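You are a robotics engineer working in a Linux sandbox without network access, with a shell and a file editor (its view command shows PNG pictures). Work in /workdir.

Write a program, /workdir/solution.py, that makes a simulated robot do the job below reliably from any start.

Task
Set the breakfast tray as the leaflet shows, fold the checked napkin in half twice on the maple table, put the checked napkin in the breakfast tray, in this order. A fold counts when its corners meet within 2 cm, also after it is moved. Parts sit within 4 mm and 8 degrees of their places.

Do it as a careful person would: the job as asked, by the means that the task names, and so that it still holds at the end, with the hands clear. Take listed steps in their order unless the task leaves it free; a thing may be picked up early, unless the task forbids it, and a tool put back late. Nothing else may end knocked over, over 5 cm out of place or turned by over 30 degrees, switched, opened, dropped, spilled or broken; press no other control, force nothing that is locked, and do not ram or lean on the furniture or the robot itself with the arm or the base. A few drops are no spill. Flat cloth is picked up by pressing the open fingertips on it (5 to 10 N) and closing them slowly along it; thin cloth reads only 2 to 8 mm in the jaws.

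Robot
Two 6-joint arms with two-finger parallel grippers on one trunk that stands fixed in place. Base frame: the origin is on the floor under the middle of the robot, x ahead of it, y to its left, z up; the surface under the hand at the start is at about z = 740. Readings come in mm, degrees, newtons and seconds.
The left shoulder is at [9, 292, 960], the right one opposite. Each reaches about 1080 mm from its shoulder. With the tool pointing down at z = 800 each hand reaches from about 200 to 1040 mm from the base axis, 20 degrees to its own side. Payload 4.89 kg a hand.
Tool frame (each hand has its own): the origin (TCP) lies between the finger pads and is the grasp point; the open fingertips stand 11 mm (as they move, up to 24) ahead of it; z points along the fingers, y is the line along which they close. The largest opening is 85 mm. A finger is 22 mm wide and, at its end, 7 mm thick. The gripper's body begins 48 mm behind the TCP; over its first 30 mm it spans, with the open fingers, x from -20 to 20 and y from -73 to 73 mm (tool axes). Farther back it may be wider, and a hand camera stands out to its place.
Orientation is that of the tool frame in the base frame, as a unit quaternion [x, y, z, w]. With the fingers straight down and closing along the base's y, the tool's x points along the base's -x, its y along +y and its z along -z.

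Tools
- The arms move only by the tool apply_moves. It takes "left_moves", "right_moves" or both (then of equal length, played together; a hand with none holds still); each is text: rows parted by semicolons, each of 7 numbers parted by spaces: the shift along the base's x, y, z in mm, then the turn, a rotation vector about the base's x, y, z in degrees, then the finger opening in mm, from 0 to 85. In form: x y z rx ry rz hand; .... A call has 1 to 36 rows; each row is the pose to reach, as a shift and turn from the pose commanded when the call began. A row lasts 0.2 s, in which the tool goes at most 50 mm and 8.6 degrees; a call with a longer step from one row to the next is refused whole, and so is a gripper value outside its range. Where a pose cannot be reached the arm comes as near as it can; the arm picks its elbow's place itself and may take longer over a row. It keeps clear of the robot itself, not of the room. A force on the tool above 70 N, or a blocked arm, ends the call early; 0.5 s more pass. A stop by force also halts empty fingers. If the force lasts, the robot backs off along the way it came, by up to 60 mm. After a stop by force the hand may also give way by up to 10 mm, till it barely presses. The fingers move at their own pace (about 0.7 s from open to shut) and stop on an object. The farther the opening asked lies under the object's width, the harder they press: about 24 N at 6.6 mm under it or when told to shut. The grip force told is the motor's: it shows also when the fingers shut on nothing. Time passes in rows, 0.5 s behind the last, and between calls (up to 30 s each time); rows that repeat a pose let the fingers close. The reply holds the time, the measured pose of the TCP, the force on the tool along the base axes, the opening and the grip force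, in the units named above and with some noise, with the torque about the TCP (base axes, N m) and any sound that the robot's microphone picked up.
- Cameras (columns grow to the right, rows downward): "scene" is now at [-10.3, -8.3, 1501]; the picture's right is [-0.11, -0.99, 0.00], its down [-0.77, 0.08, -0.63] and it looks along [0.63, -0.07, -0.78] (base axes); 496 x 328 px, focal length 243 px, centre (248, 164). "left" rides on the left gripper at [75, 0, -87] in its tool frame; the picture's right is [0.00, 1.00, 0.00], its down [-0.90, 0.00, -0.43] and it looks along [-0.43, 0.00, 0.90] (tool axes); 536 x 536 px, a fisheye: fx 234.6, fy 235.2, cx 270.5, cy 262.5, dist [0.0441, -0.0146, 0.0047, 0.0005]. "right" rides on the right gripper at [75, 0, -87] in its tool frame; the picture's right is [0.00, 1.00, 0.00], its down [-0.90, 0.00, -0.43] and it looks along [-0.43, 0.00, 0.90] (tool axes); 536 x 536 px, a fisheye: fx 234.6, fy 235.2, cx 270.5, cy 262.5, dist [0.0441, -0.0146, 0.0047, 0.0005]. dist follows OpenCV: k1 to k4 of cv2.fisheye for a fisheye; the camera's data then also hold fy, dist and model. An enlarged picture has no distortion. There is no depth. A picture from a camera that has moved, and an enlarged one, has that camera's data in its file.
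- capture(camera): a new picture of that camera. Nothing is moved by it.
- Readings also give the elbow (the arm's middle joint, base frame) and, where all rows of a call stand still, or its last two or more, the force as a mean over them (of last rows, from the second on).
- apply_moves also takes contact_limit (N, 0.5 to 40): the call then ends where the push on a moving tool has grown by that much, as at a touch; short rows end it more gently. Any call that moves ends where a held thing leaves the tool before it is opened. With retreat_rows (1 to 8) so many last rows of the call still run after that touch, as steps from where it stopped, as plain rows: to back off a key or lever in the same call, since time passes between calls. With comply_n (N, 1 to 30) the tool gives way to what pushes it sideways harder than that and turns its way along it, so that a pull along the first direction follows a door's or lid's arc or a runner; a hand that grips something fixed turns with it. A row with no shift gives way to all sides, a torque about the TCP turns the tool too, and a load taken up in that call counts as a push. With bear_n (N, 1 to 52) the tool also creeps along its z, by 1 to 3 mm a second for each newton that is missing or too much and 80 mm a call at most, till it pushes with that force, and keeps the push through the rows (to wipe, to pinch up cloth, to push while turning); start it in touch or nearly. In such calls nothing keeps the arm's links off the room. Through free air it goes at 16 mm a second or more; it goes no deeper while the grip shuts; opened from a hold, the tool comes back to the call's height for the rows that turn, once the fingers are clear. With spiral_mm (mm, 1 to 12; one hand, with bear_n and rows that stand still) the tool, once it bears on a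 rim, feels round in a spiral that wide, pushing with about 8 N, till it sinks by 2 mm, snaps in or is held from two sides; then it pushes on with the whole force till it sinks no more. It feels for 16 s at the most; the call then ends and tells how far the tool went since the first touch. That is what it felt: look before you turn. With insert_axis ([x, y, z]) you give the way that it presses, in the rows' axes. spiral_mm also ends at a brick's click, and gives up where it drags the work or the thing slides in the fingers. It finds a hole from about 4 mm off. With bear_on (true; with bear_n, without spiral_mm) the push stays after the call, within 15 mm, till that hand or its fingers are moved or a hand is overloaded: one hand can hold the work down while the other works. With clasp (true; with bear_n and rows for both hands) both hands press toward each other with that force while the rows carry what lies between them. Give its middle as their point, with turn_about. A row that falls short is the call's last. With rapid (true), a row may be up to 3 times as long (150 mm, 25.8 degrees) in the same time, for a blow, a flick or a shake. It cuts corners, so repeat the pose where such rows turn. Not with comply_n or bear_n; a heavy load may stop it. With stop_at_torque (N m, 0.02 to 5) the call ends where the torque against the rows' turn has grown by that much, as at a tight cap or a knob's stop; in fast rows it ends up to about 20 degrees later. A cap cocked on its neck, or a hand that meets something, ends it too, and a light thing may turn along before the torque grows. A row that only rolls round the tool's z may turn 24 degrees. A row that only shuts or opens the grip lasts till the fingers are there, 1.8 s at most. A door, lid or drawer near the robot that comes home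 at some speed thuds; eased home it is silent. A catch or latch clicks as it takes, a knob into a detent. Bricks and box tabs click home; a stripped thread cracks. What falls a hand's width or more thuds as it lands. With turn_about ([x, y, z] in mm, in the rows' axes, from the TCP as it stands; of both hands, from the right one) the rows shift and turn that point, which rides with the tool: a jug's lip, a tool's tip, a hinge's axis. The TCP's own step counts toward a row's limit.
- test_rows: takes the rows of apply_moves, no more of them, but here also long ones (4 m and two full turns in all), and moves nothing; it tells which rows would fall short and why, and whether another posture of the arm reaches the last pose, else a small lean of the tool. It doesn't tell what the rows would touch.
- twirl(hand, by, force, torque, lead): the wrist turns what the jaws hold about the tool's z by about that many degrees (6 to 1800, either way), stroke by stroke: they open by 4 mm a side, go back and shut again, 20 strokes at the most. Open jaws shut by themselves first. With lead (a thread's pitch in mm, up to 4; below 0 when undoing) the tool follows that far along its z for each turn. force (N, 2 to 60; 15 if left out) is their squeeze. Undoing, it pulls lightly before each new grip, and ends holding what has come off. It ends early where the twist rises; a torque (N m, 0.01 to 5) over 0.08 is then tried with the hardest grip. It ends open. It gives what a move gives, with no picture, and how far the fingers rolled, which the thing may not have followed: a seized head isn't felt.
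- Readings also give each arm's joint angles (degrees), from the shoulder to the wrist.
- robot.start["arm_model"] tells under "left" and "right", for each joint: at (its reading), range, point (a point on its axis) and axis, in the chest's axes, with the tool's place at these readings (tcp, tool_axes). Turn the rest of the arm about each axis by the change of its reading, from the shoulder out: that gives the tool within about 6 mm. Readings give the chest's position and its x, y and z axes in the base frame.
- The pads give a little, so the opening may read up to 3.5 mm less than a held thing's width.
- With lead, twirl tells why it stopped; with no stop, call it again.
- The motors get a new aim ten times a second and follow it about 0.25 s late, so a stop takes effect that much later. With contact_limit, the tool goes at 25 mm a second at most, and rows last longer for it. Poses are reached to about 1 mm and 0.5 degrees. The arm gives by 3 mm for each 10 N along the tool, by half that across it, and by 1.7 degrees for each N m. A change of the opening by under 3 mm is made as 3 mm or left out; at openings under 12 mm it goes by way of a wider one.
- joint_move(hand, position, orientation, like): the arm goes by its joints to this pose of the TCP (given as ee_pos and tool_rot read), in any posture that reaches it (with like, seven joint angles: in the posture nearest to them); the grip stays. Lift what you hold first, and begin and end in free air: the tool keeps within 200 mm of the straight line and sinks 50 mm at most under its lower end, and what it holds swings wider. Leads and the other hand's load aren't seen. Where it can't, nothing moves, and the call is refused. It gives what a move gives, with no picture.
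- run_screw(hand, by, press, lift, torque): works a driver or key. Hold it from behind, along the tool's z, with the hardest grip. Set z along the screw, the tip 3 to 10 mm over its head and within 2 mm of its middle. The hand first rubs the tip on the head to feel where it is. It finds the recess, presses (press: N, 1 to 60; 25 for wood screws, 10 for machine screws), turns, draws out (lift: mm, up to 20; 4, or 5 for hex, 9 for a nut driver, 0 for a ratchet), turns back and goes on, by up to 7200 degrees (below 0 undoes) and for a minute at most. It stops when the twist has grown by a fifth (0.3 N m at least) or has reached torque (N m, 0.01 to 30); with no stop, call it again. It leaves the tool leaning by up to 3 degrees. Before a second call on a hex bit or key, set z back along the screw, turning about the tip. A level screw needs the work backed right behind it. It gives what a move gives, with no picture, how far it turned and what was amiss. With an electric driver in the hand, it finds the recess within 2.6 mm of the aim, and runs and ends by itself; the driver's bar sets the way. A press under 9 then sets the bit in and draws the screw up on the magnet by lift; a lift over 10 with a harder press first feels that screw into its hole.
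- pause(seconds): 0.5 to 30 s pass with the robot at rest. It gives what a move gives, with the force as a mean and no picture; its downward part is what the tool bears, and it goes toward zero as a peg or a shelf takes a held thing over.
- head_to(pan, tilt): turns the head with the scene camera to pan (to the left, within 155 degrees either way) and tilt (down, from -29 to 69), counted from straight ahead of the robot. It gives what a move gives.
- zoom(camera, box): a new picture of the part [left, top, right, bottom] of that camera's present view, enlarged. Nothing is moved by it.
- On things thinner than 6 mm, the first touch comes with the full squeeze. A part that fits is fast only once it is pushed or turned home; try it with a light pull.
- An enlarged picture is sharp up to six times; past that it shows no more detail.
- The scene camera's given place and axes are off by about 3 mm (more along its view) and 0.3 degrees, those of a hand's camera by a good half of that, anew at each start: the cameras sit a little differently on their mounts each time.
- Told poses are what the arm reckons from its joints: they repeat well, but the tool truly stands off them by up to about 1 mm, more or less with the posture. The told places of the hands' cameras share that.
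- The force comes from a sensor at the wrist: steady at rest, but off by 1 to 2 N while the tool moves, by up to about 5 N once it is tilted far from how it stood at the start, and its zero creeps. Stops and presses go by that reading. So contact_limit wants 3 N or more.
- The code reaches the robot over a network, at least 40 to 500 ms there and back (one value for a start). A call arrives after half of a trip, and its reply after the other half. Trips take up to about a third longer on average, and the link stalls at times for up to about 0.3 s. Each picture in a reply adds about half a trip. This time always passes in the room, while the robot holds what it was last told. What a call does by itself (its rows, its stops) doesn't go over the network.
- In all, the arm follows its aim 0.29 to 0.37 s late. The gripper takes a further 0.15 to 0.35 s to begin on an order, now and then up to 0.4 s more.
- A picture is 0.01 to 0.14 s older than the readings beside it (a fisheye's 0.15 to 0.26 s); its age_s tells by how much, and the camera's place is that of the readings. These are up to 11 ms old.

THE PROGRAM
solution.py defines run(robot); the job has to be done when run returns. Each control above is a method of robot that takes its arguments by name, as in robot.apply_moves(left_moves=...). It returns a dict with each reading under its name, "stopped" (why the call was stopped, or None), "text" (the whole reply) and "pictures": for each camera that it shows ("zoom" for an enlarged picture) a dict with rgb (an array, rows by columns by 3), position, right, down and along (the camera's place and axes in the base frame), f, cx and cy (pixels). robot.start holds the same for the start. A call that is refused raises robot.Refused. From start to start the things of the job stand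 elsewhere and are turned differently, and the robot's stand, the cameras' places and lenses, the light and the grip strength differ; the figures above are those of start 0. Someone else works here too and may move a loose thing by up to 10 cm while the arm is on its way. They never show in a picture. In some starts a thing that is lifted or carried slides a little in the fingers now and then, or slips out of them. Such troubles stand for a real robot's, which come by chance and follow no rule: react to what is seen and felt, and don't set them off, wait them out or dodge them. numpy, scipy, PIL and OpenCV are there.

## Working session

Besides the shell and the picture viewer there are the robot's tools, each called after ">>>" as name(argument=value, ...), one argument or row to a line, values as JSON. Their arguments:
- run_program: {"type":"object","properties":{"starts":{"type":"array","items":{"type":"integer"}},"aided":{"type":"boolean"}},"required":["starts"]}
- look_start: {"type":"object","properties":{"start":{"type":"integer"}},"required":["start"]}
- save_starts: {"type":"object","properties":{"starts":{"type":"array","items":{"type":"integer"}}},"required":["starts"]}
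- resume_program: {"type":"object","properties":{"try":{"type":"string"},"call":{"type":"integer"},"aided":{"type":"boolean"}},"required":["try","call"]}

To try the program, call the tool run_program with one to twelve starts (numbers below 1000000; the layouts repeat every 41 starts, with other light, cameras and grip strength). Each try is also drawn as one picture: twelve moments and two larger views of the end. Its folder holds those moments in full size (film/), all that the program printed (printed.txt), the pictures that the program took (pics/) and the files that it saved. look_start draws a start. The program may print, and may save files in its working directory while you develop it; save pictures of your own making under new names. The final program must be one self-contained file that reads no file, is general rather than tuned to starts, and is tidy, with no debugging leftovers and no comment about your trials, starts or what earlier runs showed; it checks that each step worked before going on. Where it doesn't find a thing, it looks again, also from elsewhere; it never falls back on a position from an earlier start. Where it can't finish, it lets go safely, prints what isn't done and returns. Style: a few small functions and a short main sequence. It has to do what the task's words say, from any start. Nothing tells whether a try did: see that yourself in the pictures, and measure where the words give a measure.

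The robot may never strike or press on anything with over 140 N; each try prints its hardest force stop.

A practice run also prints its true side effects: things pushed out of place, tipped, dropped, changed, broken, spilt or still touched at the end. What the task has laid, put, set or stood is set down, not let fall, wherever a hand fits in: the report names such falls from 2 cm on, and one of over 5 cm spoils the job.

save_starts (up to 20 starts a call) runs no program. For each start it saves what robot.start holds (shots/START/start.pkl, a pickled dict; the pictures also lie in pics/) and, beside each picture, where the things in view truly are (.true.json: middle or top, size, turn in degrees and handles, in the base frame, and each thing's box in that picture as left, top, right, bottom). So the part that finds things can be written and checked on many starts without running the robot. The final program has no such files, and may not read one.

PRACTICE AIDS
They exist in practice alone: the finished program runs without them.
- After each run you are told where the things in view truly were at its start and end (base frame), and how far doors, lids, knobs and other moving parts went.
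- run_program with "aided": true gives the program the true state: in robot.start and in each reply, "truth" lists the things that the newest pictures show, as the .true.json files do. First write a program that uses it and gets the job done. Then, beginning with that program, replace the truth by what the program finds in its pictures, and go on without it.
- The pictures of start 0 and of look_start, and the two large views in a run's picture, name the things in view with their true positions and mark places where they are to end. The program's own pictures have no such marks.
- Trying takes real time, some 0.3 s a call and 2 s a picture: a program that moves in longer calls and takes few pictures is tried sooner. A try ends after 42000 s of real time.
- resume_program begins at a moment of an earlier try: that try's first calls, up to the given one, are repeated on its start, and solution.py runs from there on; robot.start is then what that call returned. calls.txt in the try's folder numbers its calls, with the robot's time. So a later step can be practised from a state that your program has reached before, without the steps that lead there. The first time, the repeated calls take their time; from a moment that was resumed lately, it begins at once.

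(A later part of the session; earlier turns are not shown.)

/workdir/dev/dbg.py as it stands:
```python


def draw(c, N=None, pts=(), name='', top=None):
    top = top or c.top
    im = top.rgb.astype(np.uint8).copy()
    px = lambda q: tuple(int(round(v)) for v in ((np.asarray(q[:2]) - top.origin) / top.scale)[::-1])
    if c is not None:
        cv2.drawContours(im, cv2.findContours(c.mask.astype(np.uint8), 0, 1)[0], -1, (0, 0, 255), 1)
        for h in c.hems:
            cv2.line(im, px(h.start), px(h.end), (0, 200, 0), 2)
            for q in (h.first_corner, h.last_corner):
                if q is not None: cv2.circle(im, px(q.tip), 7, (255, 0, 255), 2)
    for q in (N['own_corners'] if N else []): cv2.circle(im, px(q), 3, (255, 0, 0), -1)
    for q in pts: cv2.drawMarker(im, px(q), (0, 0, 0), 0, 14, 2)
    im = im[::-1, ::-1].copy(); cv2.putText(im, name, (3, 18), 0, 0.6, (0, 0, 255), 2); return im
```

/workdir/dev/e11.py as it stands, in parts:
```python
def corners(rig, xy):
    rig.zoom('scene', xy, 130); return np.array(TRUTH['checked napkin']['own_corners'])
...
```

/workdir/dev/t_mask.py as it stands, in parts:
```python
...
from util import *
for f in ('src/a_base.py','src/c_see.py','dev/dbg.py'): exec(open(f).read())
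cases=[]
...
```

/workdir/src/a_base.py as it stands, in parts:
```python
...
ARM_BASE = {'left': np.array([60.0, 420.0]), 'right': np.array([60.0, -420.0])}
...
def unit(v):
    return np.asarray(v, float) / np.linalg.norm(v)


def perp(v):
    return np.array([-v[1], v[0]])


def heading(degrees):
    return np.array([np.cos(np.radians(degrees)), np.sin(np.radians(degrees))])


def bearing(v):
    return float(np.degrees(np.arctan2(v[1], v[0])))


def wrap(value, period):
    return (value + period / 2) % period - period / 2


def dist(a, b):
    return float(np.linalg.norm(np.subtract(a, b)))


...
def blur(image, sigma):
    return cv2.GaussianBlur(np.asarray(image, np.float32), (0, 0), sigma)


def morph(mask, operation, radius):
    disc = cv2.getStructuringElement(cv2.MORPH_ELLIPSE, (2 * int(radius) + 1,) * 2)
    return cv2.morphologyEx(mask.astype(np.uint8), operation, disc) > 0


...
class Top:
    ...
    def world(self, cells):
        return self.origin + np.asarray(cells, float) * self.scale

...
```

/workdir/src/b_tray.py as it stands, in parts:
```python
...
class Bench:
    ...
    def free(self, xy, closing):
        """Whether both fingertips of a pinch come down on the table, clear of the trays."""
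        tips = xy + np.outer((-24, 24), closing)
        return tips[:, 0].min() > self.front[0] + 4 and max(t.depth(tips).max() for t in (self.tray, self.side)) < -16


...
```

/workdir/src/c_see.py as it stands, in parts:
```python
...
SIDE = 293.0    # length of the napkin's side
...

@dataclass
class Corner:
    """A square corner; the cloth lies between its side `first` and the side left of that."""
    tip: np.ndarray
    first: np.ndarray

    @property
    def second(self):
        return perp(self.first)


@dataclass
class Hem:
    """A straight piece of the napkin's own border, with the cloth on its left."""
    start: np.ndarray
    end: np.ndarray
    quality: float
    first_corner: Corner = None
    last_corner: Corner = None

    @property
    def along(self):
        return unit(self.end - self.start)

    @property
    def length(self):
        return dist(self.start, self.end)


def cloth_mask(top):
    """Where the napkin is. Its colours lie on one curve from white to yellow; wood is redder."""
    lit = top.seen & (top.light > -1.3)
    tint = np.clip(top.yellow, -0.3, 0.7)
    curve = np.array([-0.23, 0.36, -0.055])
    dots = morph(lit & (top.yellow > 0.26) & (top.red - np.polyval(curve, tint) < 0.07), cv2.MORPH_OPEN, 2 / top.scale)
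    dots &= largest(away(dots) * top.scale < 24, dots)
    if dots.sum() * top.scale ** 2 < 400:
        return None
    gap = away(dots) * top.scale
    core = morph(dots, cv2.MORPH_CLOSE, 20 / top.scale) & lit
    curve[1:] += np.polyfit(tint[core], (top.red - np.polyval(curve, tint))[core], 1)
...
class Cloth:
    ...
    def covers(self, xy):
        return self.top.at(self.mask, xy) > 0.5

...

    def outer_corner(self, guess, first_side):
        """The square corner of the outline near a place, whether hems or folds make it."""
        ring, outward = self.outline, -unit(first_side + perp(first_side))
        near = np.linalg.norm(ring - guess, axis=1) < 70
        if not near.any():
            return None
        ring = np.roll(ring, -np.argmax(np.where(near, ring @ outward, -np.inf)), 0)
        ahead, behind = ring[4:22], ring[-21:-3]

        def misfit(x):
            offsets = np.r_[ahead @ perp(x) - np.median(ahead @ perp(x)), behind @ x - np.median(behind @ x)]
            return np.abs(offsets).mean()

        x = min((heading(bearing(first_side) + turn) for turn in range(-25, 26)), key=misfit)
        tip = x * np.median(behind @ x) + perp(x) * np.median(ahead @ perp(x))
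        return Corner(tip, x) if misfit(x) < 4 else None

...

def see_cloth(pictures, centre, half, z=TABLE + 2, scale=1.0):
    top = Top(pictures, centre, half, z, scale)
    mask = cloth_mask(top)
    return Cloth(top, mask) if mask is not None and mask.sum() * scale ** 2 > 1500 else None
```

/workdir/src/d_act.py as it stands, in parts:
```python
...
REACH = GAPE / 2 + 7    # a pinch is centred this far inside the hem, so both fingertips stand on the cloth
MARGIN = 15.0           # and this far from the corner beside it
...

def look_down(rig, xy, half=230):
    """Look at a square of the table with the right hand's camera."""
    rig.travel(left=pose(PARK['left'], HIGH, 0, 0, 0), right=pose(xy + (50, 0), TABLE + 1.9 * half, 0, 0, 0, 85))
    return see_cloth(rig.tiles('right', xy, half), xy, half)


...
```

View /workdir/view/a.png

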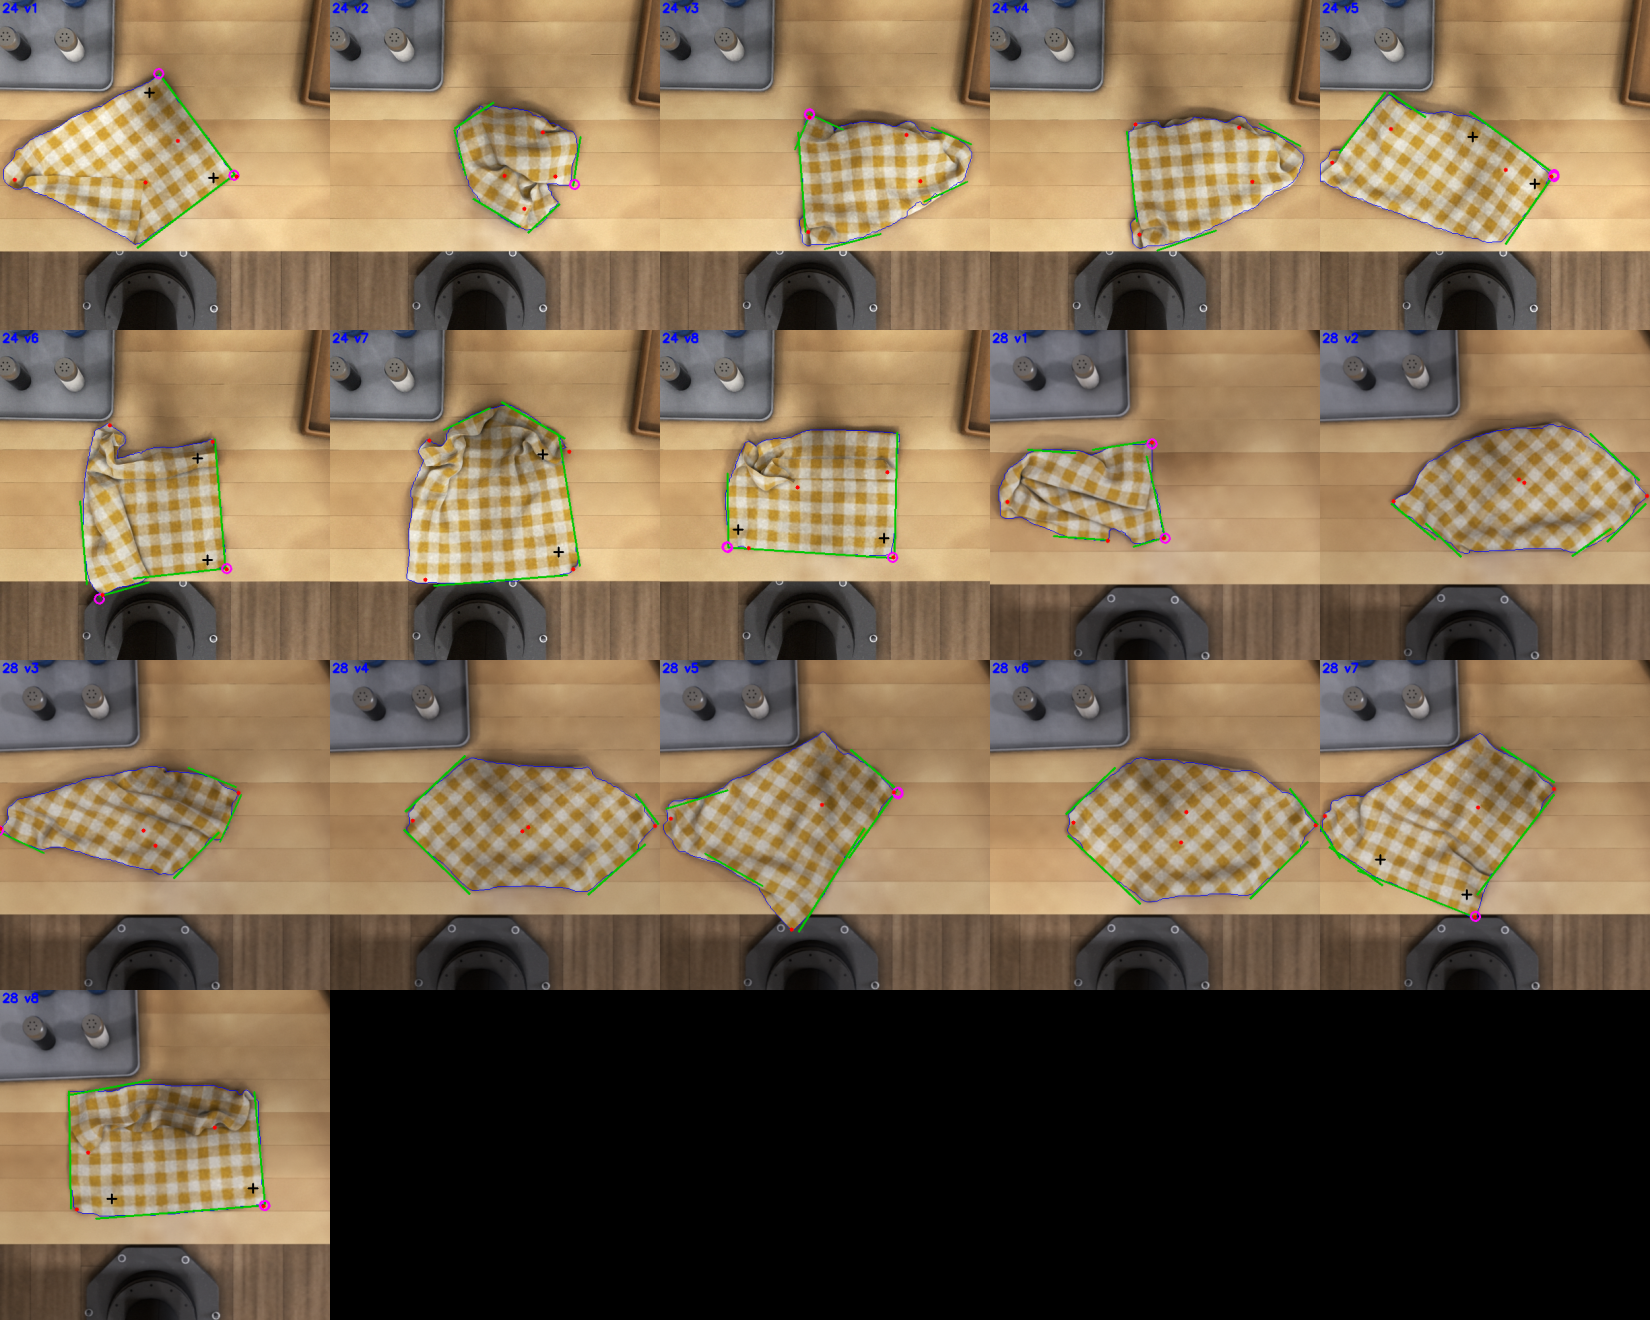

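```bash
cd /workdir && cp -r src dev/src_run016 && python - <<'E'
import re
p='src/c_see.py'; s=open(p).read()
s=s.replace('''    def outer_corner(self, guess, first_side):''','''    def grain(self, xy):
        """Heading of the threads round a place, to a quarter turn."""
        slope = np.dstack(np.gradient(blur(self.pattern, 2))) @ (1, 1j) * morph(self.mask, cv2.MORPH_ERODE, 5)
        weight = np.exp(-np.sum((self.top.world(np.dstack(np.indices(slope.shape))) - xy) ** 2, -1) / 800)
        return np.degrees(np.angle(np.sum(weight * np.abs(slope) ** 2 * np.exp(4j * np.angle(slope))))) / 4

    def rough_corners(self):
        """Tips of the outline whose sides roughly follow the threads."""
        ring, found = self.outline, []
        ahead, behind = ((np.roll(ring, shift, 0) - ring) @ (1, 1j) for shift in (-12, 12))
        angle = np.angle(behind / ahead, deg=True) % 360
        for k in np.flatnonzero((angle == ndimage.minimum_filter1d(angle, 15, mode='wrap')) & (angle < 145)):
            inward = np.angle(ahead[k], deg=True) + angle[k] / 2
            turn = wrap(self.grain(ring[k] + 38 * heading(inward)) - inward + 45, 90)
            if abs(turn) < 32:
                found.append(Corner(ring[k], heading(inward - 45 + turn)))
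        return found

    def outer_corner(self, guess, first_side):''')
s=s.replace('''def see_cloth(pictures''','''def see_edge(top, guess):
    """Where along x the table's front edge runs, from the step in brightness and colour."""
    band = np.abs(top.world(np.indices(top.light.shape)[0][:, :1])[:, 0] - guess) < 25
    step = sum(np.abs(np.median(np.gradient(image, axis=0), axis=1)) for image in (top.light, top.red, top.yellow))
    return top.world((np.argmax(blur(step[:, None], 1)[:, 0] * band), 0))[0]


def see_cloth(pictures''')
open(p,'w').write(s)

p='src/d_act.py'; s=open(p).read()
a=s.index('@dataclass\nclass Hold'); b=s.index('def look_down')
s=s[:a]+'''@dataclass
class Hold:
    """Two pinches on one border, in the order that has the cloth on the left.

    Each is a place and the border's direction there. `taut` is how far apart they may be drawn,
    and `corners` counts those of them that sit at one of the napkin's own corners.
    """
    places: tuple
    directions: tuple
    taut: float
    corners: int

    @property
    def span(self):
        return dist(*self.places)

    @property
    def turn(self):
        """Heading from the border into the cloth."""
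        return float(wrap(bearing(self.places[0] - self.places[1]) - 90, 360))

    @property
    def promise(self):
        return self.span + 45 * self.corners - 0.35 * abs(self.turn)


def corner_hold(first, last, length, corners=2):
    margin = MARGIN if corners == 2 else MARGIN + 7
    places = (first.tip + margin * first.first + REACH * first.second,
              last.tip + margin * last.second + REACH * last.first)
    return Hold(places, (first.first, -last.second), length - 2 * margin, corners)


def hem_holds(hem):
    """Holds on a hem: at its ends, and farther in for where an end is out of reach."""
    ends = [corner.tip + sign * MARGIN * hem.along if corner else None
            for corner, sign in ((hem.first_corner, 1), (hem.last_corner, -1))]
    firsts = [ends[0]] + [hem.start + d * hem.along for d in (24, 50, 80)]
    lasts = [ends[1]] + [hem.end - d * hem.along for d in (24, 50, 80)]
    inward = REACH * perp(hem.along)
    return [Hold((a + inward, b + inward), (hem.along, hem.along), (b - a) @ hem.along, int(i * j == 0))
            for i, a in enumerate(firsts) for j, b in enumerate(lasts) if a is not None and b is not None]


def holds(cloth, bench):
    """The ways to take the napkin with both hands."""
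    found = [hold for hem in cloth.hems for hold in hem_holds(hem)]
    ends = [(corner, 1) for corner in cloth.corners] + [(corner, 0) for corner in cloth.rough_corners()]
    for a, own_a in ends:
        for b, own_b in ends:
            way = b.tip - a.tip
            if 120 < np.hypot(*way) < SIDE + 12 and min(unit(way) @ a.first, -unit(way) @ b.second) > 0.85:
                found.append(corner_hold(a, b, SIDE, own_a + own_b))
    return [hold for hold in found if min(hold.span, hold.taut) > 85
            and all(bench.free(place, perp(along)) and cloth.covers(place + 20 * perp(along))
                    for place, along in zip(hold.places, hold.directions))]


def tips(cloth, bench):
    """Places to lift the napkin by with one hand: how promising each is, and the way into the cloth from it."""
    options = [(dist(c.tip, cloth.centre) + 60, c.tip, unit(c.first + c.second)) for c in cloth.corners]
    ring = cloth.outline
    for tip, before, after in zip(ring[::3], np.roll(ring, 12, 0)[::3], np.roll(ring, -12, 0)[::3]):
        inward = perp(unit(after - before))
        if cloth.covers(tip + 45 * inward):
            options.append((dist(tip, cloth.centre) + ((before + after) - 2 * tip) @ inward - 50, tip, inward))
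    return [(promise, tip + 30 * inward, inward) for promise, tip, inward in options
            if bench.free(tip + 30 * inward, inward) and dist(tip, ARM_BASE['right']) < 890]


'''+s[b:]
open(p,'w').write(s)
p='dev/t_holds.py'; s=open(p).read()
a=s.index('    H=holds'); b=s.index('jobs=[]')
s=s[:a]+'''    ok=sorted(holds(c,bench),key=lambda h:-h.promise); tp=max(tips(c,bench),key=lambda o:o[0])
    txt=f"{s} v{l['view']} edge {see_edge(c.top,tb[0]-390)-tb[0]:.0f} {[(round(h.span),round(h.taut),h.corners,round(h.turn)) for h in ok[:3]]}"
    return txt,cv2.resize(draw(c,l['N'],ok[0].places if ok else [tp[1]],f"{s} v{l['view']}")[60:440],(275,209),interpolation=cv2.INTER_AREA)
'''+s[b:].replace('Pool(4)','Pool(2)').replace('R],5)','R],6)')
open(p,'w').write(s)
E
time python dev/t_holds.py 010 2 7 19 21 24 28
```

```text
2 v1 edge -400 []
2 v2 edge -400 [(218, 249, 1, 152), (186, 249, 1, -70), (218, 249, 0, 153)]
2 v3 edge -400 [(220, 263, 2, -8), (209, 209, 1, -8), (206, 249, 1, -7)]
2 v8 edge -400 [(243, 249, 0, -30), (153, 249, 0, 0), (206, 249, 0, -179)]
2 v9 edge -400 [(152, 249, 1, -20), (152, 152, 1, 85), (146, 249, 1, 87)]
2 v10 edge -400 [(117, 249, 0, -26), (89, 249, 0, -8), (95, 249, 0, -56)]
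2 v11 edge -400 [(107, 107, 0, -11), (86, 86, 0, 154)]
2 v12 edge -400 [(135, 135, 0, 21), (129, 129, 0, -60), (166, 166, 0, 166)]
7 v1 edge -396 [(120, 120, 0, -8), (94, 94, 0, -8), (94, 94, 0, -8)]
7 v2 edge -397 [(212, 249, 1, -3), (210, 249, 0, -3), (138, 138, 1, 13)]
7 v3 edge -396 [(151, 151, 1, 100), (148, 249, 1, 102), (125, 125, 1, 100)]
7 v4 edge -397 [(169, 263, 2, 93), (153, 249, 1, 5), (165, 165, 1, 92)]
7 v5 edge -397 [(242, 263, 2, 4), (227, 249, 1, 4), (227, 249, 1, 6)]
7 v10 edge -396 [(259, 263, 2, -1), (257, 257, 1, -1), (249, 249, 1, -1)]
19 v1 edge -399 [(158, 249, 1, -28), (192, 249, 0, -8), (128, 128, 1, -21)]
19 v2 edge -398 [(100, 249, 0, 78), (120, 249, 0, -157)]
19 v3 edge -399 [(134, 249, 0, -158)]
19 v4 edge -399 [(195, 249, 1, -169), (176, 249, 0, -167)]
19 v5 edge -398 [(213, 249, 0, 20), (133, 249, 1, -173), (120, 249, 0, -172)]
19 v6 edge -398 [(126, 126, 0, -7), (100, 100, 0, -7), (100, 100, 0, -7)]
19 v7 edge -398 []
19 v8 edge -398 [(203, 249, 0, 16), (201, 249, 1, 162), (153, 153, 0, 10)]
19 v9 edge -400 [(217, 263, 2, -5), (200, 249, 1, -4), (196, 249, 1, -5)]
19 v10 edge -399 [(140, 249, 0, -113), (88, 88, 0, -132)]
21 v1 edge -401 [(189, 263, 2, 45), (233, 249, 1, -150), (178, 249, 1, 45)]
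21 v2 edge -401 [(140, 249, 0, 82), (87, 249, 0, -87)]
21 v3 edge -401 [(148, 249, 0, -152), (126, 126, 0, -153), (100, 100, 0, -153)]
21 v4 edge -401 [(239, 249, 1, -3), (213, 213, 1, -8), (238, 249, 0, -3)]
21 v5 edge -402 [(256, 263, 2, 0), (257, 257, 1, 0), (248, 248, 1, 0)]
24 v1 edge -396 [(161, 263, 2, 127), (144, 144, 1, 37), (161, 161, 1, 127)]
24 v2 edge -396 [(106, 249, 0, 57), (126, 249, 0, 168), (121, 249, 0, 162)]
24 v3 edge -396 [(210, 249, 1, 168), (135, 249, 1, -92), (202, 249, 0, 167)]
24 v4 edge -396 [(232, 249, 0, 26), (133, 249, 0, -95), (89, 89, 0, -84)]
24 v5 edge -396 [(252, 249, 0, -18), (236, 249, 1, 156), (230, 249, 0, 155)]
24 v6 edge -396 [(218, 249, 1, 133), (157, 157, 1, 96), (213, 249, 0, 133)]
24 v7 edge -396 [(204, 249, 0, 3), (244, 249, 0, -123), (207, 249, 0, 109)]
24 v8 edge -396 [(222, 263, 2, -3), (221, 221, 1, -3), (210, 210, 1, -3)]
28 v1 edge -401 [(193, 249, 1, -9), (195, 249, 0, -7), (119, 263, 2, 98)]
28 v2 edge -401 [(252, 249, 0, 13), (88, 249, 0, -31)]
28 v3 edge -401 [(228, 249, 1, -12), (218, 249, 0, -10), (114, 249, 0, 46)]
28 v4 edge -401 [(254, 249, 0, 16), (251, 249, 0, -165), (98, 249, 0, 48)]
28 v5 edge -401 [(95, 249, 1, 141), (111, 111, 0, 58), (93, 249, 0, 137)]
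28 v6 edge -401 [(255, 249, 0, -15), (244, 249, 0, 22), (116, 249, 0, -41)]
28 v7 edge -401 [(194, 249, 1, 58), (196, 249, 0, 59), (230, 249, 0, -156)]
28 v8 edge -401 [(242, 249, 1, 0), (217, 217, 1, 4), (241, 249, 0, 2)]
real	0m14.073s
user	0m26.014s
sys	0m1.080s
```

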